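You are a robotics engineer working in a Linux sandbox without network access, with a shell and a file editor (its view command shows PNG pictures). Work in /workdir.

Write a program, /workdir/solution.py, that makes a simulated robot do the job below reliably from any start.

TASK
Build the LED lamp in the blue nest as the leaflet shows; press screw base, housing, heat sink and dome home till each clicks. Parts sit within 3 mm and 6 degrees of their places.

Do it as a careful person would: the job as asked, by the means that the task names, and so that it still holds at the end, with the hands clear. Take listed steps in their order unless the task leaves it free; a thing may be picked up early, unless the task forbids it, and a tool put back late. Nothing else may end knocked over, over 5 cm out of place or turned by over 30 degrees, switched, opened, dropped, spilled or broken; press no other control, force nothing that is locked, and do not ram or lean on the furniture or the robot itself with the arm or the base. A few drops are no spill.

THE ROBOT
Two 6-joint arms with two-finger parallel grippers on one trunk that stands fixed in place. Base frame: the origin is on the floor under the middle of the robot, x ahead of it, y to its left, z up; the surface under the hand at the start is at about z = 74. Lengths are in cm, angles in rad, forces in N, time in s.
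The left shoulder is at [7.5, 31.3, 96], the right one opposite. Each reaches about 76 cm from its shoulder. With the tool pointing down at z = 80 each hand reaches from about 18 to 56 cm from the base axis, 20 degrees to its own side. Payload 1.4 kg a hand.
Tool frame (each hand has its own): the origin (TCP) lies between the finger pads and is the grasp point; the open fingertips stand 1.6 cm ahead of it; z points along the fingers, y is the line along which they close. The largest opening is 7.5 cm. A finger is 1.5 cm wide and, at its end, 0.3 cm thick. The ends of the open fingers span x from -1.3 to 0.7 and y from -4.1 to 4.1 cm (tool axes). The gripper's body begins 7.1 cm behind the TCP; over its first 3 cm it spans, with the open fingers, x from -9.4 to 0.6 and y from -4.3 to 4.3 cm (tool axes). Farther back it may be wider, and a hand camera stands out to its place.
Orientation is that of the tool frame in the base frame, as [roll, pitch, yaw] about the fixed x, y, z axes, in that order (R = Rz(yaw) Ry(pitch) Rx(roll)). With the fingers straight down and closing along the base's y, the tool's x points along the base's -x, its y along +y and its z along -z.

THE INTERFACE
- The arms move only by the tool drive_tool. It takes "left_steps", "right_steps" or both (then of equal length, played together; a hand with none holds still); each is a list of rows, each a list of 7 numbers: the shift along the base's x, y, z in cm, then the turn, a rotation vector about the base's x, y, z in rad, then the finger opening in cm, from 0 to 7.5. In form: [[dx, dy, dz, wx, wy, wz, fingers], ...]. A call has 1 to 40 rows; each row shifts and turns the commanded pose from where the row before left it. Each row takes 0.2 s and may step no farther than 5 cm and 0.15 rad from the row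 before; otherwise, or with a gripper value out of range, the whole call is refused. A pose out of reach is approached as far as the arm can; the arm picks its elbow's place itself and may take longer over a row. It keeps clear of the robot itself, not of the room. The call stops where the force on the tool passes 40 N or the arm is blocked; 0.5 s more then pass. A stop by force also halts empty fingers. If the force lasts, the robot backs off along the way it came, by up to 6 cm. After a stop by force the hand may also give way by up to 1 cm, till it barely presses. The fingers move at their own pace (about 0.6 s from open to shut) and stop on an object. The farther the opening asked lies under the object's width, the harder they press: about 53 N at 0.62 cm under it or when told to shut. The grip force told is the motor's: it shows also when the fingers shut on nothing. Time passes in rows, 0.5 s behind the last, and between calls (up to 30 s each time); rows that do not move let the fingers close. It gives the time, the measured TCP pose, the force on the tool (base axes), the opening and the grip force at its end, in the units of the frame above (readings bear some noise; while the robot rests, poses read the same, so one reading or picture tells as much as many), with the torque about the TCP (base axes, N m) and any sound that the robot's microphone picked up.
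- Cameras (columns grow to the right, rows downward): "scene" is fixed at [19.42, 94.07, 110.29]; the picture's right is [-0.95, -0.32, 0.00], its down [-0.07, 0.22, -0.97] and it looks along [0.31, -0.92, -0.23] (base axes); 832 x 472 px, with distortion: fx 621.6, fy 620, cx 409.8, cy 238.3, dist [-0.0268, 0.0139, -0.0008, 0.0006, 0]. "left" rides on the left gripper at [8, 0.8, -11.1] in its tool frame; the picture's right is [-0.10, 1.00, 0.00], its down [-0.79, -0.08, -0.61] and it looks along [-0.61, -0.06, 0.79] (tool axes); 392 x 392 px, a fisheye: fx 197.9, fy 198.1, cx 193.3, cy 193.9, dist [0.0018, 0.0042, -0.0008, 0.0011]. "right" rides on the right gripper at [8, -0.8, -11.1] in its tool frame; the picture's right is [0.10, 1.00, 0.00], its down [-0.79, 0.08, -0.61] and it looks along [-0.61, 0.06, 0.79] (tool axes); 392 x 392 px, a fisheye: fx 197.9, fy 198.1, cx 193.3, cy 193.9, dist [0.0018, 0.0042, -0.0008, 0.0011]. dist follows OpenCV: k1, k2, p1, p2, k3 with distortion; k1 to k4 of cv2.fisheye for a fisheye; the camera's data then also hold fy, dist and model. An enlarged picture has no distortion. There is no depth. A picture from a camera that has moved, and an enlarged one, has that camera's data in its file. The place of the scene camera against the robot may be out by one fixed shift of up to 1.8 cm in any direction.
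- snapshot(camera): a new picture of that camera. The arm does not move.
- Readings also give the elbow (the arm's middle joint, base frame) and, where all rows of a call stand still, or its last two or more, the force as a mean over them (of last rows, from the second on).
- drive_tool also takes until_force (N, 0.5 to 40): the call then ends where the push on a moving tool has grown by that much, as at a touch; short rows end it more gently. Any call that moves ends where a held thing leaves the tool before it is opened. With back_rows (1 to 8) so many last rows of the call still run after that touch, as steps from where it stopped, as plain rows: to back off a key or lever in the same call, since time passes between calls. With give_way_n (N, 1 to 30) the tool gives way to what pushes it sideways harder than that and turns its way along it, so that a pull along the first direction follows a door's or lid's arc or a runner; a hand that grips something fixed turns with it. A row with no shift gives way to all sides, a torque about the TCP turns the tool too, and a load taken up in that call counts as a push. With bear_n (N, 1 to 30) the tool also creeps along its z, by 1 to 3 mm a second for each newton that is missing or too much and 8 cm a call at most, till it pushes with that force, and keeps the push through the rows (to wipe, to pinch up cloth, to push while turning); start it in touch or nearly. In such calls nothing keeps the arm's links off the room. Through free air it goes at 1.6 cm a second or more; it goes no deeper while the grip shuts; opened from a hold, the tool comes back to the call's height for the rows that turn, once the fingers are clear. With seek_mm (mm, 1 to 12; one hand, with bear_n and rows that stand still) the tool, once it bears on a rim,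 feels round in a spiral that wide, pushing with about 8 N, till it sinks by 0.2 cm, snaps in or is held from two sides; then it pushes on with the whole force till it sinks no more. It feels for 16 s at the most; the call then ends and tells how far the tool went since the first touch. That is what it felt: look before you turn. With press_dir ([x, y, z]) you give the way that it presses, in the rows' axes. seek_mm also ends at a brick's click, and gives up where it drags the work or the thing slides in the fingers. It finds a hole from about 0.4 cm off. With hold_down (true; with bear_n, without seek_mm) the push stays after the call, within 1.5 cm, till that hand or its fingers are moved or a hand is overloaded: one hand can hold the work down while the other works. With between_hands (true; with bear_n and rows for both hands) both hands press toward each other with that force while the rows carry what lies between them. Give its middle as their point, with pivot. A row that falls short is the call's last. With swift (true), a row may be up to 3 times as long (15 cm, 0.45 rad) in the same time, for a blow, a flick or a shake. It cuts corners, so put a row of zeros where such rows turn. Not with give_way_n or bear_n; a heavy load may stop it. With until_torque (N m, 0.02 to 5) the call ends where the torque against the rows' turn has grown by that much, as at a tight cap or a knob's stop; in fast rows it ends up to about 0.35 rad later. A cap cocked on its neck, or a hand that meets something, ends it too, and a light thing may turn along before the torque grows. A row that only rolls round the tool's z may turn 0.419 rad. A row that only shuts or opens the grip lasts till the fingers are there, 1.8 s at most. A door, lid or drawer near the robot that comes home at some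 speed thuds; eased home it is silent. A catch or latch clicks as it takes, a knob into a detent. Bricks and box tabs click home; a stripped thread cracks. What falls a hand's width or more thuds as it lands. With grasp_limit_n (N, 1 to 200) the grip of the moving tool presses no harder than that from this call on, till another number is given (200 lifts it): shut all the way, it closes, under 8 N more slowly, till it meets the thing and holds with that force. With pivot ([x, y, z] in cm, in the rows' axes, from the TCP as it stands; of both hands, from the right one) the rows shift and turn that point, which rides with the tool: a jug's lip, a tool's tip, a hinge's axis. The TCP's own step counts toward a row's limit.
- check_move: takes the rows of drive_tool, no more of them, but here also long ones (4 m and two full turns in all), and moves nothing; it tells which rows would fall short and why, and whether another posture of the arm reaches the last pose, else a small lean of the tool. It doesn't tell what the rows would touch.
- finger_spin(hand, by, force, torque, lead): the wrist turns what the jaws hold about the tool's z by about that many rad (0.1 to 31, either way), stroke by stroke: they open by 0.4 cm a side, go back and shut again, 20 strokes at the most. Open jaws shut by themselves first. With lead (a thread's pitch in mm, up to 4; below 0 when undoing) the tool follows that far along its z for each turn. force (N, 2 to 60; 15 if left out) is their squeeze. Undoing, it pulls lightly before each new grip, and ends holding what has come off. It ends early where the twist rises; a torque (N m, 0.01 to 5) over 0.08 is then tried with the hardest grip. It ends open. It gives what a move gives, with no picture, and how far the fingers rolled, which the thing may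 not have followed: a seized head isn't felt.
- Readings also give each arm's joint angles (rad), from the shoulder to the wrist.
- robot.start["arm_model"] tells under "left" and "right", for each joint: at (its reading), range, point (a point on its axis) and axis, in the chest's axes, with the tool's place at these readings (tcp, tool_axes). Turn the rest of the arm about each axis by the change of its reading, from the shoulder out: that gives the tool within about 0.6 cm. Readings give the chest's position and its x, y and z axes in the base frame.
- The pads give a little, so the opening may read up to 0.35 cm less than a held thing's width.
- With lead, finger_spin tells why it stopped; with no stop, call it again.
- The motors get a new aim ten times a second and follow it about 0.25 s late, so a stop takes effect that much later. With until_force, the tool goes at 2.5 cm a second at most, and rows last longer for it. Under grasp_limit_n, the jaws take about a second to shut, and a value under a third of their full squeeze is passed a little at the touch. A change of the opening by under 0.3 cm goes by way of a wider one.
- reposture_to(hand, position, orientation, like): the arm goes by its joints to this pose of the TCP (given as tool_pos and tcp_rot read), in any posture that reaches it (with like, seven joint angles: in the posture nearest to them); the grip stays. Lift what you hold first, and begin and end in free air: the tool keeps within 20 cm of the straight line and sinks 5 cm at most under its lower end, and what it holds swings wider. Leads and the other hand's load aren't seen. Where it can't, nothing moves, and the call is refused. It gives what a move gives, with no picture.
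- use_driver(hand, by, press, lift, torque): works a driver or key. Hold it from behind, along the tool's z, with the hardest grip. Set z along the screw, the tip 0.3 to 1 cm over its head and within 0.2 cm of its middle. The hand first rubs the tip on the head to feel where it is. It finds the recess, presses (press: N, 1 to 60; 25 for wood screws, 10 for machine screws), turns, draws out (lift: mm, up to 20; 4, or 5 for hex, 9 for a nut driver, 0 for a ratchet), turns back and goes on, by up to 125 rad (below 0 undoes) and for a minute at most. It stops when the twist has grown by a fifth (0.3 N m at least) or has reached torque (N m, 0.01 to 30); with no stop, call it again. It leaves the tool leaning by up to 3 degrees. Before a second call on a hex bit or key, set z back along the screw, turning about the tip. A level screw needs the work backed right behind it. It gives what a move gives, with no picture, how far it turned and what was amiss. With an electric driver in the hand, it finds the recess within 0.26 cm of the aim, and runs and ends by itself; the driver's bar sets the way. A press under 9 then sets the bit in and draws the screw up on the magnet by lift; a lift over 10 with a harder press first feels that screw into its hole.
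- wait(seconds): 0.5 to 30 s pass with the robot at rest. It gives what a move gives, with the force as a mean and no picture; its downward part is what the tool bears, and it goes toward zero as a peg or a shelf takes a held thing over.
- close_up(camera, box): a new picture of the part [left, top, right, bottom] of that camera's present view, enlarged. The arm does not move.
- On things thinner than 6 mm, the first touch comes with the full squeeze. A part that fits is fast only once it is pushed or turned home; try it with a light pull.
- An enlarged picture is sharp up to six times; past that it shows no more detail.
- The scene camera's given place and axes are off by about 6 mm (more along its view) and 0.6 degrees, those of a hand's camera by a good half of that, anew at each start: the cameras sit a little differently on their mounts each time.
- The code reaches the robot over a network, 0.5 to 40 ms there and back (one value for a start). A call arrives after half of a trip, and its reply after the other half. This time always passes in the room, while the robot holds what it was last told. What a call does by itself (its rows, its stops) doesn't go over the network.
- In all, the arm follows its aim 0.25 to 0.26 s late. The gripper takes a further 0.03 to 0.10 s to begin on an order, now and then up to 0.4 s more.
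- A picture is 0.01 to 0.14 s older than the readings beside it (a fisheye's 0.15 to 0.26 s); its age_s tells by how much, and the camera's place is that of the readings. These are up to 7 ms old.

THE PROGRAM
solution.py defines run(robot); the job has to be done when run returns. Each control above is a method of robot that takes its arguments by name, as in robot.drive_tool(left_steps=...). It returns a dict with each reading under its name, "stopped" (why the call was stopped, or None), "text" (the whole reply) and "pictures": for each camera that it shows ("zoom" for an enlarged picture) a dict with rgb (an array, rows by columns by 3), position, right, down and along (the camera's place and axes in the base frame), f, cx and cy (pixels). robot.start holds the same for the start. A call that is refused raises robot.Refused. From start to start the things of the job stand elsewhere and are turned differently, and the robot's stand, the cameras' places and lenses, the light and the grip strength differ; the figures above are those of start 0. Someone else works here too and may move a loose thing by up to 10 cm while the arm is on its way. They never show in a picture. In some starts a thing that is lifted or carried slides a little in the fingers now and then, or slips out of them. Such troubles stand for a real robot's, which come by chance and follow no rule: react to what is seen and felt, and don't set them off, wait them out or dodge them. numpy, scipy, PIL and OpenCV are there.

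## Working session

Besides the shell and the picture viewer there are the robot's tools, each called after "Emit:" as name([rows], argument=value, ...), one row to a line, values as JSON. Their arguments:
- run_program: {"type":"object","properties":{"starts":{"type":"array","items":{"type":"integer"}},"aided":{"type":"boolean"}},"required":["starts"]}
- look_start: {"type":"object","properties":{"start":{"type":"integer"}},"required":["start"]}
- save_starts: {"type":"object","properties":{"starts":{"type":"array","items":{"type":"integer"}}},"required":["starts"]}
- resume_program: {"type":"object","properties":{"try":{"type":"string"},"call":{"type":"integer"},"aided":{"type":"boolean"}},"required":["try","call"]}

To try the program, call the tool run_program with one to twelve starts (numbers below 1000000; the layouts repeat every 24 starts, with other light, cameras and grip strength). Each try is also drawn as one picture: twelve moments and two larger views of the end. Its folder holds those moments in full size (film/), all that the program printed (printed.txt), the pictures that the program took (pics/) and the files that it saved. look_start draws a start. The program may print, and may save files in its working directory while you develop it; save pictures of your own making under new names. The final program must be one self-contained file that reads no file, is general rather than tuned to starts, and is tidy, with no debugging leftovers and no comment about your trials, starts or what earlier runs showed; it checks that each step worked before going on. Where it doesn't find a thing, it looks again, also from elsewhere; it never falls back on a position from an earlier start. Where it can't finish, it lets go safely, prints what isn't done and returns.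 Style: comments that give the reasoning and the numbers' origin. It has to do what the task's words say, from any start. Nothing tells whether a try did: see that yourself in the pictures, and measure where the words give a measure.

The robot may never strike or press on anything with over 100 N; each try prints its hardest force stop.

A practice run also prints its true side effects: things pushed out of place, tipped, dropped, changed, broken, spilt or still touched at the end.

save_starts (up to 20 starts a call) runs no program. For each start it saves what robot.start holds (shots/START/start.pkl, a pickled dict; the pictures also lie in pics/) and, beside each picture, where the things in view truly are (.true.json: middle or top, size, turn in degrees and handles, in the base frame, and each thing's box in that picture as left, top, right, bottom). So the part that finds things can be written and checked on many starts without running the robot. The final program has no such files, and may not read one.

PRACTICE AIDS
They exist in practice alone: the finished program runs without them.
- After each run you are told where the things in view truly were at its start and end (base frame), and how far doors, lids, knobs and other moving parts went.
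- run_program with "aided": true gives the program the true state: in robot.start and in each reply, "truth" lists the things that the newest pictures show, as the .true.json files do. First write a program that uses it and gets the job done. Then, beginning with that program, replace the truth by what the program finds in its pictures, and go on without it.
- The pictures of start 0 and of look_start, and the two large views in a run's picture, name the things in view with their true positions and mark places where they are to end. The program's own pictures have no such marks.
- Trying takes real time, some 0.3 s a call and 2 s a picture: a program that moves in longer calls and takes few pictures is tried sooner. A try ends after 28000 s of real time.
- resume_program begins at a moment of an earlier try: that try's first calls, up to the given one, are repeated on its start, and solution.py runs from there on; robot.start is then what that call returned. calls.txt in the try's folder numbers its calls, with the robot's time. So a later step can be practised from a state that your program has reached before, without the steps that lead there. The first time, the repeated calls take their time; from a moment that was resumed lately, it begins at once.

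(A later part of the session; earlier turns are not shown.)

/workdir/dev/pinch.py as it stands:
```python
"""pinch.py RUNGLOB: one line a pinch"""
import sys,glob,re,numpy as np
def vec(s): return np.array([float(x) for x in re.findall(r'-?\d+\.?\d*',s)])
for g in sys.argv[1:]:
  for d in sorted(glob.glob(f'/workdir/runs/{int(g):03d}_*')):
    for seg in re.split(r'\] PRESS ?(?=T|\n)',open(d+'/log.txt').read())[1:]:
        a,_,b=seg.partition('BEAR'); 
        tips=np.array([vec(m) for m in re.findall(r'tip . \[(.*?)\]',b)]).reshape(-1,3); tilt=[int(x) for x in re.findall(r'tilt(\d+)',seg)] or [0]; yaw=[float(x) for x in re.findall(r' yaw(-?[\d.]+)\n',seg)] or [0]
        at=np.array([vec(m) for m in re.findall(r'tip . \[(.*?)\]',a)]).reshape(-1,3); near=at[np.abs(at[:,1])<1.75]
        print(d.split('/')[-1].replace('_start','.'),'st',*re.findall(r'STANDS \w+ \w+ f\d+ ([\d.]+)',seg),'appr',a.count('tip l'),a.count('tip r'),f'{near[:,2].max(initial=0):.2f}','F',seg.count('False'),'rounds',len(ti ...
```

```bash
cd /workdir/dev; python3 summ.py 50; python3 pinch.py 50 | cut -d' ' -f1,3,4,13-
```

```text
124 bas 7/8; hou 17x2/12P off0.12; sle 10/11; boa 7/14n off0.13 jump0.26; sin 5/10n; dio 8/9; dom 6/10; press
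148 bas 4/9; hou 15x2/7P off0.11; sle 10/7; boa 9/17nn; sin 6/13; dio 7/14; dom 13/12; press
168 bas 9x2/9; hou 13x2/9P off0.11; sle 11/8; boa 6/14; sin 6/11; dio 8/13 rot3; dom 7/11; press
169 bas 8/11; hou 5/9P; sle 9/8; boa 7/12n; sin 5/10; dio 6/14 off0.12; dom 8/12; press!; press
170 bas 7/10; hou 9/10P; sle 10x2/8; boa 5/14; sin 8/18; dio 7/8; dom 6/8; press
171 <20 T>; bas 7/11 L3; hou 8/7P; sle 8/8; boa 7/12; sin 5/10; dio 5/11 off0.11; dom 5/9; press
173 bas 6/8; hou 5/9P; sle 11x2/12; boa 7/15 off0.12; sin 8/11; dio 5/8; dom 5/8; press
174 <19 T>; bas 8/9; hou 5/10P off0.11; sle 7/11; boa 8/12n; sin 6/11; dio 5/11; dom 23x2/17 L4; press
175 bas 5/11; hou 6/9nP; sle 10/8; boa 5/13; sin 8x2/11; dio 5/7; dom 6/10n; press
176 bas 5/7; hou 7/7P; sle 10/9; boa 4/14 off0.10; sin 8/14; dio 6/8; dom 7/8; press
177 bas 6/11; hou 7/15P off0.11; sle 9/7; boa 8/14n; sin 8/9; dio 6/34n L4; dom 6/7; press
178 <18 T>; <71 T>; <124 T>; <178 T>; <231 T>; <284 T>; <337 T>; <390 T>; <443 T>; <496 T>; <500 T>
050.124 1.00 1.00 z3.80-4.00 x0.11 tilt 2 turn 4.0 snap OK
050.148 1.00 1.00 z3.85-4.02 x0.10 tilt 1 turn 2.0 snap OK
050.168 0.88 0.97 z3.91-4.01 x0.10 tilt 2 turn 2.0 snap OK
050.169 0.93 0.99 z3.60-4.07 x0.22 tilt 1 turn 1.0 FAIL
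050.169 0.94 1.00 z3.79-4.15 x0.15 tilt 2 turn 1.0 snap OK
050.170 0.99 1.00 z3.59-4.05 x0.26 tilt 2 turn -4.0 snap OK
050.171 1.00 0.97 z3.72-4.05 x0.18 tilt 2 turn 9.0 snap OK
050.173 0.90 1.00 z3.94-4.02 x0.15 tilt 1 turn 0.0 snap OK
050.174 0.99 0.99 z3.80-4.01 x0.17 tilt 1 turn -1.0 snap OK
050.175 1.00 1.00 z3.86-3.96 x0.13 tilt 1 turn -1.0 snap OK
050.176 1.00 0.99 z3.88-3.98 x0.12 tilt 2 turn 0.0 snap OK
050.177 1.00 1.00 z3.93-4.01 x0.15 tilt 1 turn -3.0 snap OK
```

```bash
cd /workdir/dev && awk '/TROUBLE/{n++} n==1' ../runs/050_start178/log.txt | grep -E "identify \[ ?6[3-9]|find_nest" | sed -E 's/ [0-9]+s\]/]/; s/\[ /[/g; s/ +/ /g; s/,//g' | cut -c1-200 | head -30; python3 - <<'PY'
import glob,cv2,numpy as np
fs=[f for f in sorted(glob.glob('/workdir/runs/050_start178/pics/*.png')) if 'zoom' not in f and 'scene' not in f]
print([f.split('/')[-1] for f in fs[:12]])
fs=[f for f in fs if int(f.split('/')[-1][:3])>18][:8]
ims=[cv2.resize(cv2.imread(f),(470,470)) for f in fs]
cv2.imwrite('/tmp/m.png',np.vstack([np.hstack(ims[:4]),np.hstack(ims[4:])]))
PY
```

```text
[26] find_nest left True [0.01 -0.02 -0.15] [0.45 1.13 0.13] [51.02 -0.71 74.00] lean[0.00 0.00] yaw-90.5 f52 0.97
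[27] identify [65.25 -3.75] 0.94 lamp housing [63.22 -2.57 74.05] TRUE [63.2 -1.8] z74.0 tilt0 yaw23.0 f58 scrba:0.31/73.9 lamho:0.94/74.0 drisl:0.00/74.0 heasi:0.00/74.5 diobo:0.00/75.9 difdo:0.00/73
[32] identify [65.75 15.25] 0.25 driver sleeve [63.93 15.15 73.93] f83 scrba:0.00/74.0 lamho:0.00/74.0 drisl:0.25/73.9 heasi:0.00/74.0 diobo:0.00/75.9 difdo:0.00/74.0
[37] find_nest right True [-0.28 -0.94 0.11] [-0.58 0.97 -2.25] [51.02 -0.71 74.00] lean[0.00 0.00] yaw-90.5 f90 0.97
[41] find_nest left True [0.00 0.13 -0.02] [0.70 0.82 0.20] [51.02 -0.71 74.00] lean[0.00 0.00] yaw-90.5 f91 0.98
[46] find_nest right True [-0.32 -0.88 0.22] [-1.25 0.62 -1.99] [51.02 -0.71 74.00] lean[0.00 0.00] yaw-90.5 f98 0.97
[51] find_nest left True [0.10 -0.21 0.03] [-0.80 1.22 0.01] [51.02 -0.71 74.00] lean[0.00 0.00] yaw-90.5 f105 0.96
[53] identify [65.75 15.50] 0.00 screw base [63.55 16.22 74.03] f117 scrba:0.00/74.0 lamho:0.00/73.9 drisl:0.00/73.8 heasi:0.00/74.0 diobo:0.00/75.7 difdo:0.00/74.0
[57] find_nest right True [-0.41 -0.96 0.15] [0.18 1.38 -2.26] [51.02 -0.71 74.00] lean[0.00 0.00] yaw-90.5 f118 0.97
[59] identify [66.00 14.50] 0.41 screw base [66.26 14.81 74.00] f130 scrba:0.41/74.0 lamho:0.00/74.0 drisl:0.00/74.0 heasi:0.00/74.0 diobo:0.00/75.8 difdo:0.00/74.0
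[63] find_nest left True [-0.03 0.02 -0.29] [0.68 1.33 -0.04] [51.02 -0.71 74.00] lean[0.00 0.00] yaw-90.5 f131 0.98
[65] identify [66.00 15.25] 0.36 screw base [65.86 15.11 73.99] f143 scrba:0.36/74.0 lamho:0.00/73.5 drisl:0.00/74.0 heasi:0.00/74.0 diobo:0.00/75.5 difdo:0.00/73.9
[69] find_nest right True [-0.14 -1.11 -0.12] [-0.62 1.30 -2.15] [51.02 -0.71 74.00] lean[0.00 0.00] yaw-90.5 f144 0.95
[71] identify [66.00 14.75] 0.34 screw base [66.30 14.94 73.95] f156 scrba:0.34/73.9 lamho:0.00/73.9 drisl:0.00/74.1 heasi:0.00/74.1 diobo:0.00/75.8 difdo:0.00/74.0
['000_left.png', '000_right.png', '007_left.png', '030_left.png', '042_right.png', '047_left.png', '053_right.png', '059_left.png', '066_right.png', '073_left.png', '081_right.png', '094_left.png']
```

View /tmp/m.png

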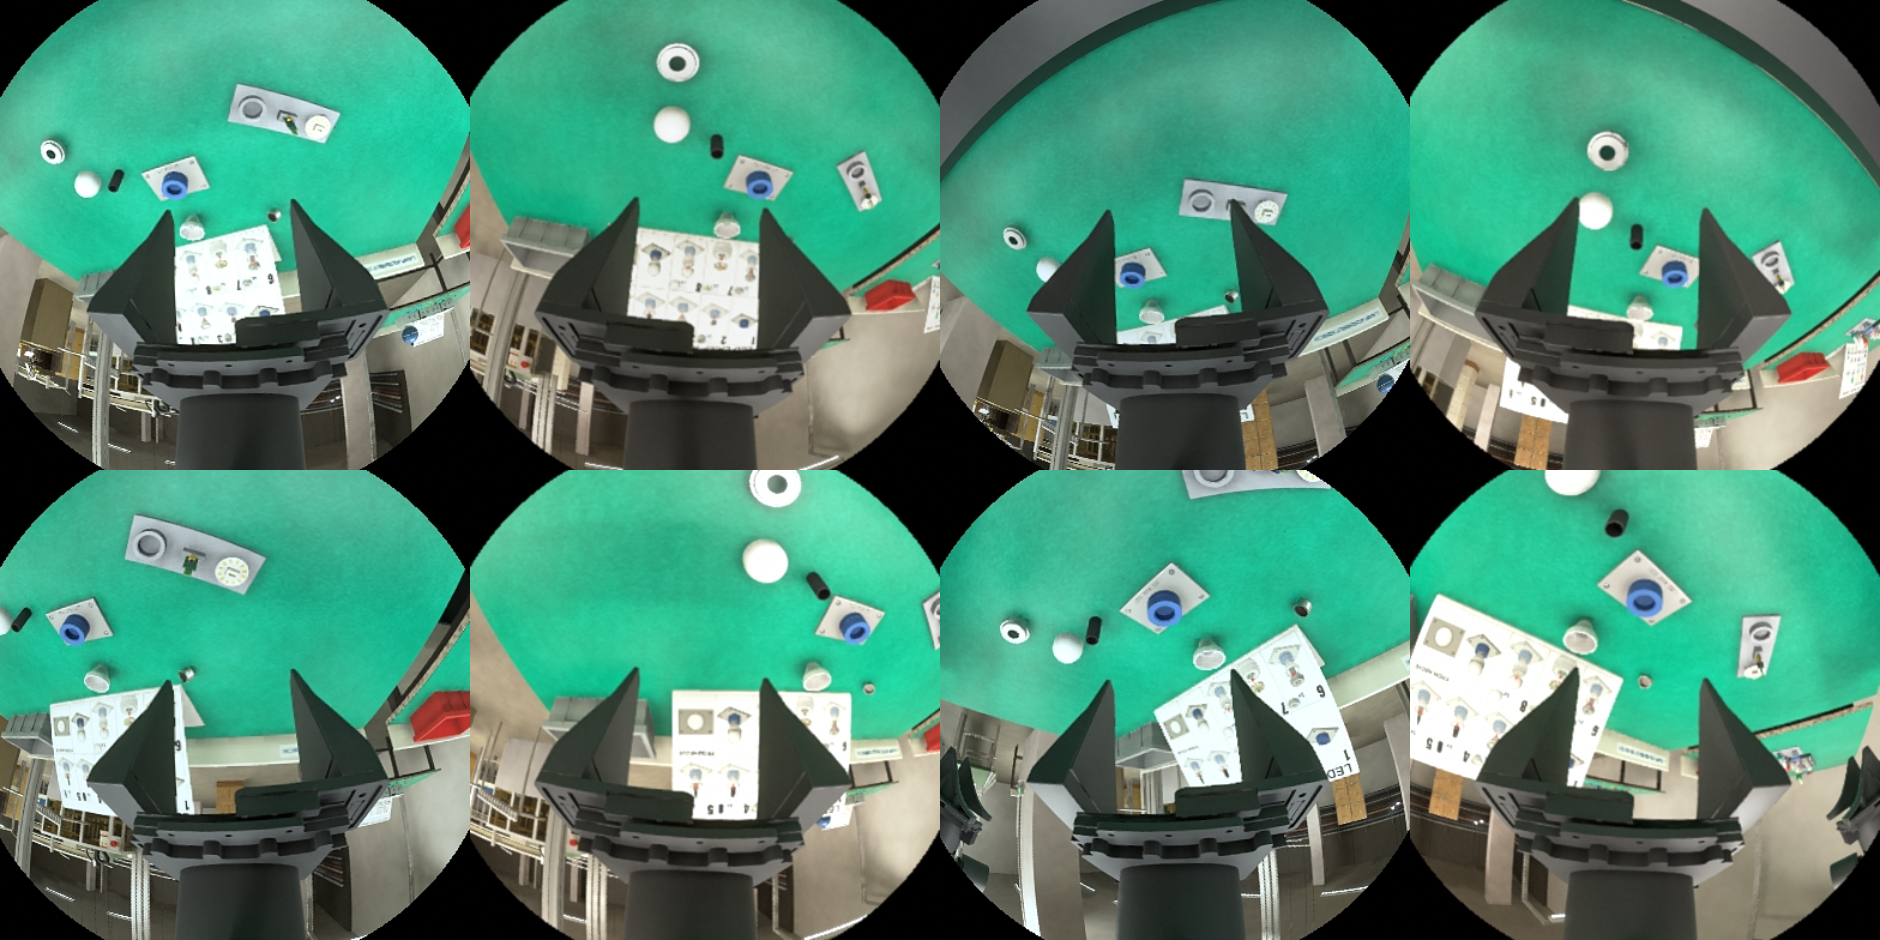

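```bash
cd /workdir/dev && cat src/5_bench.py
```

```text
# ---------------------------------------------------------------- the bench


class Bench:
    """The two arms, and what is known of the things before them."""

    def __init__(self, robot):
        readings = dict(robot.start)
        self.arms = [Arm(robot, side, readings, self.hear) for side in ("left", "right")]
        self.where = {}  # the last seen pose of each kind
        self.done = []  # the parts that are in the lamp
        self.caught = set()  # those whose catch holds
        self.in_work = None

    def hear(self, sound):
        """Keep count of the catches. The nest's is by far the weakest: about 1 N against the
        lamp's side undoes it. So what the part in work does not explain is put down to it."""
        if sound == "snap":
            self.caught.add(BASE if self.in_work in self.caught else self.in_work)
        elif sound == "pop" and self.caught:
            self.caught.remove(BASE if BASE in self.caught else max(self.caught, key=PARTS.index))

    def other(self, arm):
        return self.arms[arm is self.arms[0]]

    def hands(self):
        return [arm.hand() for arm in self.arms]

    def node(self, kind, shift=0.0, tilt=0.0, show=True):
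        return Node(self.where[kind], kind.solids, shift, np.array([1, 1, kind.keyed]) * tilt, show)

    def scenery(self, but):
        """All other things, as far as they may hide one."""
        return [self.node(kind, show=False) for kind in (NEST, *PARTS) if kind in self.where and kind is not but]

    def lamp(self, play):
        """What stands in the nest, to be fitted: the clicked parts as one body, the loose ones singly."""
        nodes = {NEST: self.node(NEST)}
        if self.done:
            nodes[BASE] = joined([self.node(part) for part in self.done if part.clicks], 0.04, (0.015, 0.015, 0))
            nodes[BASE].guess = self.seat_of(BASE)
        nodes.update({part: self.node(part, play, 0.3 * play) for part in self.done if not part.clicks})
        return nodes

    def note_lamp(self, nodes):
        """Take over the lamp's fitted poses. What was not seen has moved with the base."""
        if self.done:
            change = nodes[BASE].T @ inverse(self.where[BASE])
            for part in self.done:
                seen = part in nodes and nodes[part].quality > 0.5
                self.where[part] = nodes[part].T if seen else change @ self.where[part]

    def seat_of(self, part):
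        """Where a part belongs: on the lamp's axis, turned like the thing that it goes into."""
        foot = NEST if part is BASE else BASE
        turned = heading(inverse(self.where[foot]) @ self.where[part.on]) if part.on in self.done else 0.0
        return self.where[foot] @ pose((part.seat - foot.seat) * UP) @ spun(turned)

    def lamp_top(self):
        return max(self.where[kind][2, 3] + kind.height for kind in (NEST, *self.done))

    # ------------------------------------------------------------ getting about

    def park(self, arm, tilt=0.4):
        """Draw a hand back to its own side; first the other, if that stands in its way."""
        x, y = (self.other(arm).tool - arm.tool)[:2, 3]
        if x < -8 and arm.sign * y > -6:
            self.park(self.other(arm))
        self.travel(arm, pose((30, 33 * arm.sign, TABLE + 22), tool_axes(-0.3 * arm.sign, tilt)))

    def travel(self, arm, goal, hanging=1.8):
        """Go up, across and down, with all that hangs under the TCP clear of parts and lamp."""
        start = arm.tool
        if np.linalg.norm(difference(goal, start) * (1, 1, 1, 10, 10, 10)) < 1.5:
            return
        way = np.linspace(start[:2, 3], goal[:2, 3], 20)
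        top = TABLE + ON_HOLDER[BOARD][2, 3] + BOARD.height
        if self.done and np.linalg.norm(way - self.where[NEST][:2, 3], axis=1).min() < 18:
            top = max(top, self.lamp_top())
        level = top + hanging + 2.0
        if start[2, 3] < level - 0.7:
            arm.go(raised(start, level - start[2, 3]), 1.5)
        swing = facing(goal) - facing(start)
        if abs(swing) > 2.5:  # the short way round might run the wrist into its stop
            arm.go(pose((*way[10], level + 1), turn(swing / 2 * UP) @ start[:3, :3]))
        if goal[2, 3] < level - 0.7:
            arm.go(raised(goal, level - goal[2, 3]))
        arm.go(goal)

    def room(self, points, but=None):
        """The least distance of these points from everything on the table except one part."""
        posts = [(self.where[kind][:3, 3], kind.radius, kind.height)
                 for kind in PARTS if kind in self.where and kind is not but]
        posts += [(self.where[NEST][:3, 3], 2.4, NEST.height)]
        posts += [(apply(self.where[NEST], (x, y, 0)), 2.4, 1.0) for x in (-3.5, 0, 3.5) for y in (-2, 2)]
        if HOLDER in self.where:
            posts += [(apply(self.where[HOLDER], (5.4, 0, 0)), 2.0, 2.0)]
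        gaps = [np.maximum(np.linalg.norm(points[:, :2] - foot[:2], axis=1) - radius,
                           points[:, 2] - foot[2] - height).min() for foot, radius, height in posts]
        # The robot's own stand ends at x = 15.3, 12 cm over the table.
        return min(*gaps, np.maximum(points[:, 0] - 16.0, points[:, 2] - TABLE - 13).min())

    def hidden(self, part, eye, margin):
        """The share of a part's outline, widened by a margin, that other things hide from there."""
        sight = apply(self.where[part], part.bounds(margin)) - eye
        far = np.linalg.norm(sight, axis=1)
        return np.any([thing.depth(eye, unit(sight)) < far - 2 for thing in self.scenery(part)], axis=0).mean()

    # ------------------------------------------------------------ finding things

    def calibrate_mount(self, arm):
        """Find where the camera sits on its hand, from the outline of the open fingers."""
        outline = np.array(FINGER_OUTLINE) + (0, arm.opening / 2, 0)
        sides = [outline, outline * (1, -1, 1)]
        fingers = Node(np.eye(4), [Wire(side) for side in sides])
        for attempt in range(4):
            # Each time the hand looks down more steeply, for another background.
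            self.park(arm, tilt=0.4 - 0.15 * attempt)
            view = arm.close_up(apply(arm.tool, np.vstack(sides) * (1, 1.15, 1)))
            guesses = [pose(far * arm.mount[:3, 2]) for far in np.linspace(-1.4, 1.4, 15)]
            T = search(view, arm.mount, fingers.solids, guesses, [], 1.2, 0.06)[0]
            camera = Node(inverse(T) @ arm.mount, shift=0.4, tilt=0.003)
            fit([(view, camera)], [fingers], 0.12)
            if camera.quality > 0.85:
                arm.mount = camera.T
                return

    def sight_nest(self, arm, reach):
        """Correct an arm's drift by the nest, which is screwed down. Tells whether it was seen."""
        nest, others = self.node(NEST), self.hands() + self.scenery(NEST)
        view = arm.close_up(apply(nest.T, np.vstack([ring(6.8 + reach / 2, 0), ring(3 + reach / 2, 4.5)])))
        guesses = [T @ spun(a) for T in along_sight(nest.T, arm.camera, reach, 0.75) for a in (0, -0.05, 0.05)]
        best = Node(arm.camera)
        for T in search(view, arm.camera, NEST.solids, guesses, others, reach)[:4]:
            camera = Node(nest.T @ inverse(T) @ arm.camera, shift=1.5, tilt=0.06)
            fit([(view, camera)], [nest, *others], 0.35)
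            best = max(best, camera, key=lambda node: node.quality)
            if best.quality > 0.75:
                break
        if best.quality > 0.55:
            arm.camera_is_at(best.T)
            arm.drift_at_nest = arm.drift.copy()
        return best.quality > 0.55

    def take_bearings(self, arm):
        """Sight the nest after a long move, by which an arm's drift changes by up to 3 cm."""
        if not (self.sight_nest(arm, 3.0) or self.find_nest(arm, arm.snapshot()) and self.sight_nest(arm, 1.0)):
            raise Trouble("the nest is not to be seen")

    def lamp_stands(self, arm):
        """Whether the dome is seen within 1 cm of its place; that far the loose lamp can lean."""
        seat = raised(self.where[NEST], DOME.seat)
        view = arm.close_up(apply(seat, DOME.bounds(1.5)))
        return recognise(DOME, view, arm.camera, [seat], self.hands(), 1.0)[0] > 0.45

    def find_nest(self, arm, overview):
        """Find the nest by its blue. It stands level on the table, which shows how the camera leans."""
        spots = spots_on_table(overview, arm.camera, self.hands(), is_blue)
        for spot in sorted(spots[:4], key=lambda s: s[0]):  # the leaflet's blue lies farther off
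            view = arm.close_up(spot + NEST.bounds(2))
            guesses = [pose(spot) @ spun(a) for a in np.radians(range(-180, 0, 5))]
            nest = Node(search(view, arm.camera, NEST.solids, guesses, self.hands(), 2.5, 0.2)[0],
                        NEST.solids, 4.0, 0.1)
            fit([(view, Node(arm.camera))], [nest, *self.hands()], 0.5)
            if nest.quality < 0.6 or not has_colours(NEST, view, arm.camera, nest.T, self.hands()):
                continue
            if NEST not in self.where:
                eye = arm.tool[:3, 3]
                level = pose(eye, turn(np.cross(nest.T[:3, 2], UP))) @ pose(-eye) @ nest.T
                self.where[NEST] = upright(raised(level, TABLE - level[2, 3]))
            same = min((self.where[NEST] @ spun(a) for a in (0, np.pi)),
                       key=lambda T: abs(wrapped(heading(T) - heading(nest.T))))
            arm.camera_is_at(same @ inverse(nest.T) @ arm.camera)
            arm.drift_at_nest = arm.drift.copy()
            return True
        return False

    def identify(self, arm, spot):
        """Which part stands at this spot, as (score, part, pose)."""
        view = arm.close_up(spot + np.vstack([ring(5, 0), ring(4, 5)]))
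        results = []
        for part in PARTS:
            if part is not BOARD and part not in self.done:
                rise = ON_HOLDER[part][2, 3] if part in ON_HOLDER else 0
                turns = np.radians(range(0, 180, 15)) if part.keyed else [0]
                guesses = [pose(spot + rise * UP) @ spun(a) for a in turns]
                score, T = recognise(part, view, arm.camera, guesses, self.hands(), 3.0, TABLE + rise)
                # A wrong part only fits when it is put too near or too far, off the table.
                results.append((score * (-1.5 < T[2, 3] - TABLE < rise + 1.5), part, T))
        return max(results, key=lambda result: result[0])

    def find_holder(self, arm, spot):
        """Whether the holder lies at this spot. The driver board is too thin to be found without it."""
        view = arm.close_up(spot + ring(14, 1))
        guesses = [pose(spot) @ spun(a) for a in np.radians(range(0, 360, 4))]
        score, T = recognise(HOLDER, view, arm.camera, guesses, self.hands(), 7.0, TABLE)
        if score > 0.55:
            self.where[HOLDER] = upright(at_level(HOLDER, T, arm.camera, TABLE))
            self.where[BOARD] = self.where[HOLDER] @ ON_HOLDER[BOARD]
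        return score > 0.55

    def look_round(self, arm, scores):
        """Take a closer look at each patch on the table that no known thing explains."""
        overview = arm.snapshot()
        if not self.find_nest(arm, overview) and NEST not in self.where:
            return
        tried = []
        while len(tried) < 16:
            known = [self.node(kind) for kind in scores if scores[kind] > 0.75]
            spots = spots_on_table(overview, arm.camera, self.hands() + known, lambda rgb: ~is_green(rgb))
            spots = [spot for spot in spots if all(np.linalg.norm(spot - old) > 2.5 for old in tried)]
            if not spots:
                return
            tried.append(spots[0])
            score, part, T = self.identify(arm, spots[0])
            if score > scores.get(part, 0.6):
                scores[part], self.where[part] = score, T
            if (score < 0.6 or part is DIODES) and BOARD not in scores and self.find_holder(arm, spots[0]):
                scores[BOARD] = 1.0
            if BOARD in scores and DIODES in scores:
                scores[HOLDER] = 1.0

    def survey(self, wanted):
        """Look over the table, from one place after another, until the wanted parts are found."""
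        for part in wanted:
            self.where.pop(part, None)
        scores = dict.fromkeys([NEST, *self.done], 1.0)
        # (x, y to the arm's own side, height, yaw toward the middle, tilt) of the hand
        for x, y, height, yaw, tilt in ((36, 14, 26, 0.2, 0.3), (30, 16, 21, 0.3, 0.0),
                                        (44, 26, 22, 0.0, 0.35), (44, 6, 22, 0.7, 0.45)):
            for arm in self.arms:
                self.park(self.other(arm))
                self.travel(arm, pose((x, y * arm.sign, TABLE + height), tool_axes(-yaw * arm.sign, tilt)))
                self.look_round(arm, scores)
                if all(part in self.where for part in wanted):
                    return
```

```bash
cd /workdir/dev && cat src/4_find.py && cat atcall.py show.py
```

```text
# ---------------------------------------------------------------- recognising things


def spots_on_table(view, camera, known, test):
    """Where patches that pass the colour test lie on the table, the clearest first.

    What the known things hide is left out.
    """
    per_cm = 4
    x, y = (np.arange(low - 8, high + 8, 1 / per_cm) for low, high in WORK_AREA)
    points = np.stack(np.broadcast_arrays(x[:, None], y[None, :], TABLE + 2.0), axis=-1)
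    pixels = view.pixels(apply(inverse(camera), points))
    rays = unit(points - camera[:3, 3]).reshape(-1, 3)
    hidden = ~view.holds(pixels)
    for thing in known:
        hidden |= np.isfinite(thing.depth(camera[:3, 3], rays)).reshape(hidden.shape)

    def disc(cm):
        return cv2.getStructuringElement(cv2.MORPH_ELLIPSE, (cm * per_cm + 1,) * 2)

    mask = (test(view.colours(pixels)) & ~hidden).astype(np.uint8)
    # Whatever is over 11 cm wide is furniture: the leaflet, a bin, the floor.
    furniture = cv2.morphologyEx(mask, cv2.MORPH_OPEN, disc(11))
    mask[cv2.dilate(furniture | hidden.astype(np.uint8), disc(2)) > 0] = 0
    near, wide = (cv2.GaussianBlur(mask.astype(np.float32), (0, 0), cm * per_cm) for cm in (1.3, 4))
    score = near - wide
    score[[0, -1]] = score[:, [0, -1]] = 1
    peaks = (score >= cv2.dilate(score, disc(6))) & (score > 0.05)
    for axis, (low, high) in enumerate(WORK_AREA):
        peaks &= (points[..., axis] > low) & (points[..., axis] < high)
    return points[peaks][np.argsort(-score[peaks])] - 2 * UP


def has_colours(kind, view, camera, T, hands):
    """Whether the picture shows this kind's colours at the right places."""
    for points, test, share in kind.marks:
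        points = apply(T, points)
        pixels = view.pixels(apply(inverse(camera), points))
        sight = points - camera[:3, 3]
        clear = view.holds(pixels)
        for hand in hands:
            clear &= hand.depth(camera[:3, 3], unit(sight)) > np.linalg.norm(sight, axis=1)
        if clear.sum() < 4 or test(view.colours(pixels[clear])).mean() < share:
            return False
    return True


def edge_score(view, camera, thing, others):
    """How well the picture's edges run along the thing's, in place and in direction (0 to 1)."""
    _, pixels, normals = visible_edges(view, camera, thing, [thing, *others])
    if len(pixels) < 20:
        return 0.0
    near = max(1.2, 0.035 * view.focal[0] / np.linalg.norm((thing.T - camera)[:3, 3]))
    offset, _, across = match_edges(view, pixels, normals, 1.2)
    _, _, along = match_edges(view, pixels, normals[:, ::-1] * (1, -1), 1.2)
    return float(np.mean((np.abs(offset) < near) & (across > 0.2) & (across > along)))


def at_level(kind, T, camera, level):
    """Slide a thing along the line of sight to the height at which it stands."""
    sight = apply(T, kind.height / 2 * UP) - camera[:3, 3]
    return pose(sight * np.clip((level - T[2, 3]) / sight[2], -0.25, 0.25)) @ T


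def recognise(kind, view, camera, guesses, others, reach, level=None):
    """Look for a thing near the guessed poses. Gives (score, pose); the score is 0 if it is not there.

    With the height at which it stands, the best match will do; without, several are tried.
    """
    found = search(view, camera, kind.solids, guesses, others, reach, max(0.12, kind.radius / 40))
    results = []
    for T in found[:5] if level is None else [at_level(kind, found[0], camera, level)]:
        thing = Node(T, kind.solids, 1.0, (0.02, 0.02, 0.15 * kind.keyed))
        fit([(view, Node(camera))], [thing, *others], 0.25)
        # Only a wide search can stray to something else.
        likely = reach <= 1 or has_colours(kind, view, camera, thing.T, others)
        results.append((likely * edge_score(view, camera, thing, others), thing.T))
        if results[-1][0] > 0.75:
            break
    return max(results, key=lambda result: result[0])


RIB_TURNS = np.radians(np.arange(0, 180, 2))


def rib_evidence(view, camera, sleeve, hands):
    """For each of RIB_TURNS, how much of the shading in the sleeve's mouth its ribs explain.

    The ribs are black on black, too faint for edges. So each turn is drawn, and the picture
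    is fitted with one brightness for each face of a rib over a smoothly shaded wall.
    """
    x, y = np.mgrid[-0.84:0.85:0.03, -0.84:0.85:0.03].reshape(2, -1)
    mouth = np.c_[x, y, np.full_like(x, SLEEVE.height)][np.hypot(x, y) < 0.84]
    points = apply(sleeve, mouth)
    pixels = view.pixels(apply(inverse(camera), points))
    sight = points - camera[:3, 3]
    eye = apply(inverse(sleeve), camera[:3, 3])
    rays = unit(mouth - eye)
    through = np.linalg.norm((eye - rays * eye[2] / rays[:, 2:])[:, :2], axis=1) < 1.0
    keep = view.holds(pixels) & ~through
    for hand in hands:
        keep &= hand.depth(camera[:3, 3], unit(sight)) > np.linalg.norm(sight, axis=1)
    if keep.sum() < 800:
        return np.zeros(len(RIB_TURNS))
    grey = view.colours(pixels[keep], cv2.GaussianBlur(view.rgb.mean(axis=2), (0, 0), 1.0))
    (x, y, _), rays = mouth[keep].T, rays[keep]
    smooth = np.linalg.qr(np.array([x ** i * y ** j for i in range(5) for j in range(5 - i)]).T)[0]
    grey = grey - smooth @ (smooth.T @ grey)
    evidence = []
    for angle in RIB_TURNS:
        R = turn(angle * UP)
        hits = [rib.hit(eye @ R, rays @ R) for rib in RIBS]
        far = np.array([hit[0] for hit in hits])
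        first = np.minimum(far.min(axis=0), 1e3)
        inside = np.linalg.norm((eye + rays * first[:, None])[:, :2], axis=1) < 0.895
        faces = np.array([inside & (depth == first) & (face == k)
                          for rib, (depth, face) in zip(RIBS, hits)
                          for k in np.flatnonzero(rib.faces[:, 2] > 0.1)], float).T
        faces -= smooth @ (smooth.T @ faces)
        # The sloping tops catch the light: they can only be brighter than the wall.
        lit = np.maximum(faces.T @ grey, 0)
        evidence.append(np.sum(lit ** 2 / (np.sum(faces ** 2, axis=0) + 3)) / (grey @ grey))
    return np.array(evidence)
"""atcall.py run.start:call ... : overlays of the last fit made at or before that call"""
from show import *
ims=[]
for a in sys.argv[1:]:
    if ':' in a: r,a=a.split(':')
    rec=[x for x in records(r) if x[1]<=int(a)][-1]
    for v,c in rec[2]:
        im=overlay(fill(r,v),c,rec[3],1.15); cv2.putText(im,f'{r} c{rec[1]} f{rec[0]} v{v.id}',(5,20),0,.6,(255,0,255),2); ims.append(im)
mont(ims,min(4,len(ims)),'/tmp/m.png')
"""show.py RUN fitnumbers... : overlays of logged fits"""
from tools import *
def rundir(r):
    r=str(r).split('.')
    return glob.glob(f'/workdir/runs/{int(r[0]):03d}_'+(f'start{r[1]}' if len(r)>1 else '*'))[0]
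def records(r,name='fits.pkl'):
    with open(rundir(r)+'/'+name,'rb') as f:
        while True:
            try: yield pickle.load(f)
            except (EOFError,pickle.UnpicklingError): return
def fill(r,v):
    v.rgb=cv2.imread(f'{rundir(r)}/v/{v.id}.jpg')[:,:,::-1].astype(np.float32); v.fields={}; return v
def getfit(r,ns):
    out={}
    for rec in records(r):
        if rec[0] in ns:
            for v,c in rec[2]: fill(r,v)
            out[rec[0]]=rec
    return [out[n] for n in ns]
if __name__=='__main__':
    ims=[]; r=sys.argv[1]
    for a in sys.argv[2:]:
        if ':' in a: r,a=a.split(':')
        for n,call,shots,things,_,_ in getfit(r,[int(a)]):
            for v,c in shots:
                im=overlay(v,c,things,1.15); cv2.putText(im,f'{r} f{n} v{v.id}',(5,20),0,.6,(255,255,255),2); ims.append(im)
    mont(ims,min(4,len(ims)),'/tmp/m.png')
```

```bash
cd /workdir/dev && cat src/0_head.py && sed -n 1,400p src/2_shapes.py
```

```text
"""Builds the LED lamp in the blue nest, in the leaflet's order.

The joint readings are out by millimetres and degrees, while the parts fit with half a
millimetre of play. So every grip and every insertion is steered by sight: the known
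shapes of nest and parts are fitted to the edges in close-ups from the hand cameras.
One hand carries a part; the other watches from the side, which gives the depth that
one camera lacks. Lengths are in cm, angles in rad, forces in N.
"""

import time
from contextlib import contextmanager
from dataclasses import dataclass

import cv2
import numpy as np
from numpy.linalg import inv as inverse
from scipy.spatial import ConvexHull
from scipy.spatial.transform import Rotation
# ---------------------------------------------------------------- the things of the job
# All sizes were measured in close-ups. A thing's origin is the middle of its foot.

TABLE = 74.0
WORK_AREA = ((18, 72), (-52, 52))  # x and y: from the robot's stand to the end of its reach


def is_green(rgb):
    r, g, b = np.moveaxis(rgb, -1, 0)
    return (g > 1.2 * r + 22) & (g > 0.95 * b)


def is_blue(rgb):
    r, g, b = np.moveaxis(rgb, -1, 0)
    return (b > 1.2 * r + 8) & (b > 1.08 * g)


def is_yellow(rgb):
    r, g, b = np.moveaxis(rgb, -1, 0)
    return (r > 1.25 * b + 25) & (g > 1.1 * b + 15)


def is_black(rgb):
    return rgb.max(axis=-1) < 75


def is_pale(rgb):
    return (rgb.min(axis=-1) > 85) & ~is_green(rgb) & ~is_blue(rgb)


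def is_metal(rgb):
    return (rgb[..., 0] > 55) & ~is_green(rgb) & ~is_blue(rgb)


def is_hollow(rgb):
    return is_green(rgb) | is_black(rgb)


@dataclass(eq=False)
class Kind:
    """A thing's shape and looks, and for a part, how it is held and where it goes."""

    name: str
    solids: list
    radius: float
    height: float
    marks: list = ()  # (points, colour test, share of the points that must pass)
    keyed: bool = False  # whether its turn about its own axis shows in its outline
    widths: tuple = ()  # between the fingers: across its y and, if that differs, across its x
    tips: float = 0.0  # height of the fingertips on it: clear of what it goes into
    squeeze: float = 40.0
    on: "Kind" = None  # the thing that it goes on or into
    seat: float = 0.0  # its height over the nest's foot when it is home
    entry: float = 0.0  # how far above its seat it first can touch
    clicks: bool = False

    @property
    def clear(self):
        """How far the fingers must rise from their grip to pass over it."""
        return self.height - self.tips + 0.3

    def width(self, grip):
        return self.widths[-1 if abs(grip[0, 1]) > 0.7 else 0]

    def bounds(self, margin=0.0):
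        r = self.radius + margin
        return np.vstack([ring(r, -margin / 2), ring(r, self.height + margin / 2)])


NEST = Kind(
    "nest",
    [Slab((-5.47, -3.94, -0.06), (5.47, 3.94, 0.81), 0.12),
     Lathe([(2.4, 0.81, 1), (2.4, 3.4, 1), (1.55, 3.4, 1), (1.35, 3.19, 1), (1.35, 2, 0), (0, 2, 0)]),
     *(Lathe([(0.41, 0.81, 1), (0.41, 0.93, 0), (0.295, 1.04, 1), (0, 1.04, 0)], (x, y, 0), False, 12)
       for x in (-4.545, 4.545) for y in (-3.02, 3.02))],
    radius=6.7, height=3.4, keyed=True, marks=[(ring(2.0, 3.4), is_blue, 0.6)])

BASE = Kind(
    "screw base",
    [Lathe([(1.3, 0.7, 0), (1.3, 2.6, 1), (1.17, 2.6, 1), (1.17, 0.7, 0), (0, 0.7, 0)])],
    radius=1.3, height=2.6,
    # Green around it tells it from the like rings in the housing and on the holder.
    marks=[(ring(1.235, 2.6), is_metal, 0.6), (ring(1.75, 2.6), is_green, 0.2)],
    widths=(2.6,), tips=1.75, on=NEST, seat=2.0, entry=1.0, clicks=True)

HOUSING = Kind(
    "lamp housing",
    [Lathe([(0, 0.07, 0), (1.12, 0.07, 1), (1.12, 0.8, 0), (1.44, 0.8, 1), (1.775, 1.69, 0),
            (2.7, 3.14, 1), (2.7, 4.2, 1), (2.505, 4.2, 1), (2.505, 3.14, 0), (1.35, 1.2, 0),
            (1.35, 2.18, 1), (1.22, 2.18, 1), (1.22, 1, 0), (0, 1, 0)])],
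    radius=2.7, height=4.2, marks=[(ring(2.6, 4.2), is_pale, 0.7), (ring(1.9, 4.2), is_metal, 0.7)],
    widths=(5.4,), tips=2.75, on=BASE, seat=3.8, entry=0.8, clicks=True)

SLEEVE = Kind(
    "driver sleeve",
    [Lathe([(0.9, 0, 0), (0.97, 0, 0), (1.04, 0.04, 1), (1.04, 4.3, 0), (0.99, 4.4, 1),
            (0.895, 4.4, 1), (0.895, 0, 0)])],
    radius=1.05, height=4.4, marks=[(ring(0.8, 4.4), is_black, 0.6)],
    widths=(2.1,), tips=3.2, squeeze=25.0, on=HOUSING, seat=4.8, entry=1.2)

BOARD = Kind(
    "driver board",
    [Block((-0.75, -0.08, 0), (0.75, 0.08, 4.25)), Block((-0.4, -0.08, 4.25), (0.4, 0.08, 5.8)),
     Block((-0.375, -0.52, 1.4), (0.375, 0.52, 2.25)),
     *(Lathe([(0, 2.72, 0), (0.25, 2.72, 1), (0.25, 3.76, 1), (0, 3.76, 0)], (0, y, 0), count=12)
       for y in (-0.35, 0.35))],
    radius=0.8, height=5.8, keyed=True, marks=[(ring(0.35, 1.85), is_yellow, 0.2)],
    widths=(0.16,), tips=4.8, squeeze=25.0, on=SLEEVE, seat=4.8, entry=4.4)

SINK = Kind(
    "heat sink",
    [Lathe([(1.1, 0.2, 1), (1.3, 0, 0), (2.33, 0, 0), (2.45, 0.12, 1), (2.45, 0.5, 0), (2.7, 0.5, 1),
            (2.7, 1.4, 1), (2.357, 1.4, 1), (2.357, 1.875, 1), (2.243, 2, 1), (1.1, 2, 1),
            (1.1, 0.2, 0)])],
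    radius=2.7, height=2.0, marks=[(ring(1.7, 2), is_metal, 0.7), (ring(0.6, 2), is_hollow, 0.6)],
    widths=(5.4,), tips=0.68, on=HOUSING, seat=7.5, entry=1.7, clicks=True)

DIODES = Kind(
    "diode board",
    [Lathe([(0, 0, 0), (2.05, 0, 1), (2.05, 0.16, 1), (0, 0.16, 0)]),
     Block((-0.8, -0.585, 0.16), (0.8, 0.585, 1.055)),
     Block((-0.45, -0.13, 1.055), (0.45, 0.13, 1.056), spacing=0.1)],
    radius=2.05, height=1.06, keyed=True, marks=[(ring(1.6, 0.22, 60), is_yellow, 0.12)],
    widths=(1.17, 1.6), tips=0.35, squeeze=25.0, on=BOARD, seat=9.5, entry=1.1)

DOME = Kind(
    "diffuser dome",
    [Lathe([(0, 0, 0), (2.75, 0, 1),
            *((2.75 * np.cos(a), 1.02 + 2.73 * np.sin(a), 0) for a in np.linspace(0, np.pi / 2, 25))])],
    radius=2.75, height=3.75,
    marks=[(np.vstack([ring(0.6, 3.6), ring(1.6, 3.2)]), is_pale, 0.9)],
    widths=(5.5,), tips=0.3, on=SINK, seat=8.96, entry=0.55, clicks=True)

HOLDER = Kind(
    "parts holder",
    [Slab((-8.5, -3.2, 0), (8.5, 3.2, 0.8), 0.2), Block((-1.24, -0.62, 0.8), (1.24, 0.62, 2.0)),
     Lathe([(2.0, 0.8, 1), (2.0, 2.0, 1), (1.55, 2.0, 1), (1.39, 1.83, 1), (1.39, 0.8, 0)], (5.38, 0, 0))],
    radius=9.0, height=2.0, keyed=True,
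    marks=[([(x, y, 0.8) for x in range(-7, 8, 2) for y in (-2.6, 2.6)], is_pale, 0.6),
           ([(x, y, 0.4) for x in range(-7, 8, 2) for y in (-4.2, 4.2)], is_green, 0.35)])
ON_HOLDER = {BOARD: pose((0, 0, 0.8)), DIODES: pose((-5.2, 0, 1.8))}

PARTS = (BASE, HOUSING, SLEEVE, BOARD, SINK, DIODES, DOME)  # steps 2 to 8 of the leaflet

# Two pairs of ribs in the sleeve guide the driver board along the sleeve's x.
# Their tops slope in toward the slot.
RIBS = [Hull([(i * x, j * y, z) for x in (0.55, 0.9)
              for y, z in ((0.13, 0), (0.13, 3.95), (0.33, 4.3), (0.33, 0))])
        for i in (-1, 1) for j in (-1, 1)]

# A finger in the tool frame, with y counted from its pad: cross-sections as
# (z, least x, greatest x, thickness), and its outline as the hand's camera sees it.
FINGER = ((1.6, -0.6, 0.7, 0.3), (-1.35, -3.4, 0.7, 0.8), (-5.2, -9.4, 0.7, 3.0))
FINGER_OUTLINE = ((0.7, 1.55, -3.3), (0.7, 0.77, -1.25), (0.7, 0.29, 1.5), (0.62, 0.0, 1.55),
                  (-0.42, 0.0, 1.55), (-1.55, 0.0, 0.42))
TIP = np.array([0.05, 0.0, 1.55])  # the middle of the fingers' ends
PAD = np.array([-0.05, 0.0, 0.9])  # the middle of the pads' last 1.4 cm


def finger_corners(opening, side, sections=FINGER, margin=0.0):
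    return np.array([(x, side * (opening / 2 + y), z + margin) for z, least, most, thick in sections
                     for x in (least - margin, most + margin) for y in (-margin, thick + margin)])


def hand_solids(opening):
    """What the gripper hides, with a margin that keeps its own edges out of a fit."""
    return [Hull(finger_corners(opening, side, FINGER[i:i + 2], 0.07))
            for side in (-1, 1) for i in (0, 1)] + [Block((-9.4, -5, -20), (1, 5, -5.1), show=False)]


def hand_points(opening):
    """Points all over the fingers and the camera, to check the room round a grip."""
    fingers = np.array([finger_corners(opening, side).reshape(3, 4, 3) for side in (-1, 1)])
    share = np.linspace(0, 1, 5)[:, None, None, None, None]
    rails = fingers[:, :-1] + share * np.diff(fingers, axis=1)
    between = (rails[..., :2, :] + rails[..., 2:, :]) / 2
    camera = [(8.5 + x, y, -11.6 + z) for x, z in ((2.3, 0), (-2.3, 0), (0, 2.3), (0, -2.3))
              for y in (-2.4, 0, 2.4)]
    return np.vstack([rails.reshape(-1, 3), between.reshape(-1, 3), camera])
```

```bash
cd /workdir/dev && ls ../runs/050_start178 && grep -n -i -E "identify|nowhere|spot" ../runs/050_start178/printed.txt | head -80
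```

```text
calls.txt
film
film.png
fits.pkl
log.txt
pics
printed.txt
solution.py
start.pkl
v
2:Trouble: the screw base is nowhere to be seen.
3:Trouble: the screw base is nowhere to be seen.
4:Trouble: the screw base is nowhere to be seen.
5:Trouble: the screw base is nowhere to be seen.
6:Trouble: the screw base is nowhere to be seen.
7:Trouble: the screw base is nowhere to be seen.
8:Trouble: the screw base is nowhere to be seen.
9:Trouble: the screw base is nowhere to be seen.
10:Trouble: the screw base is nowhere to be seen.
```

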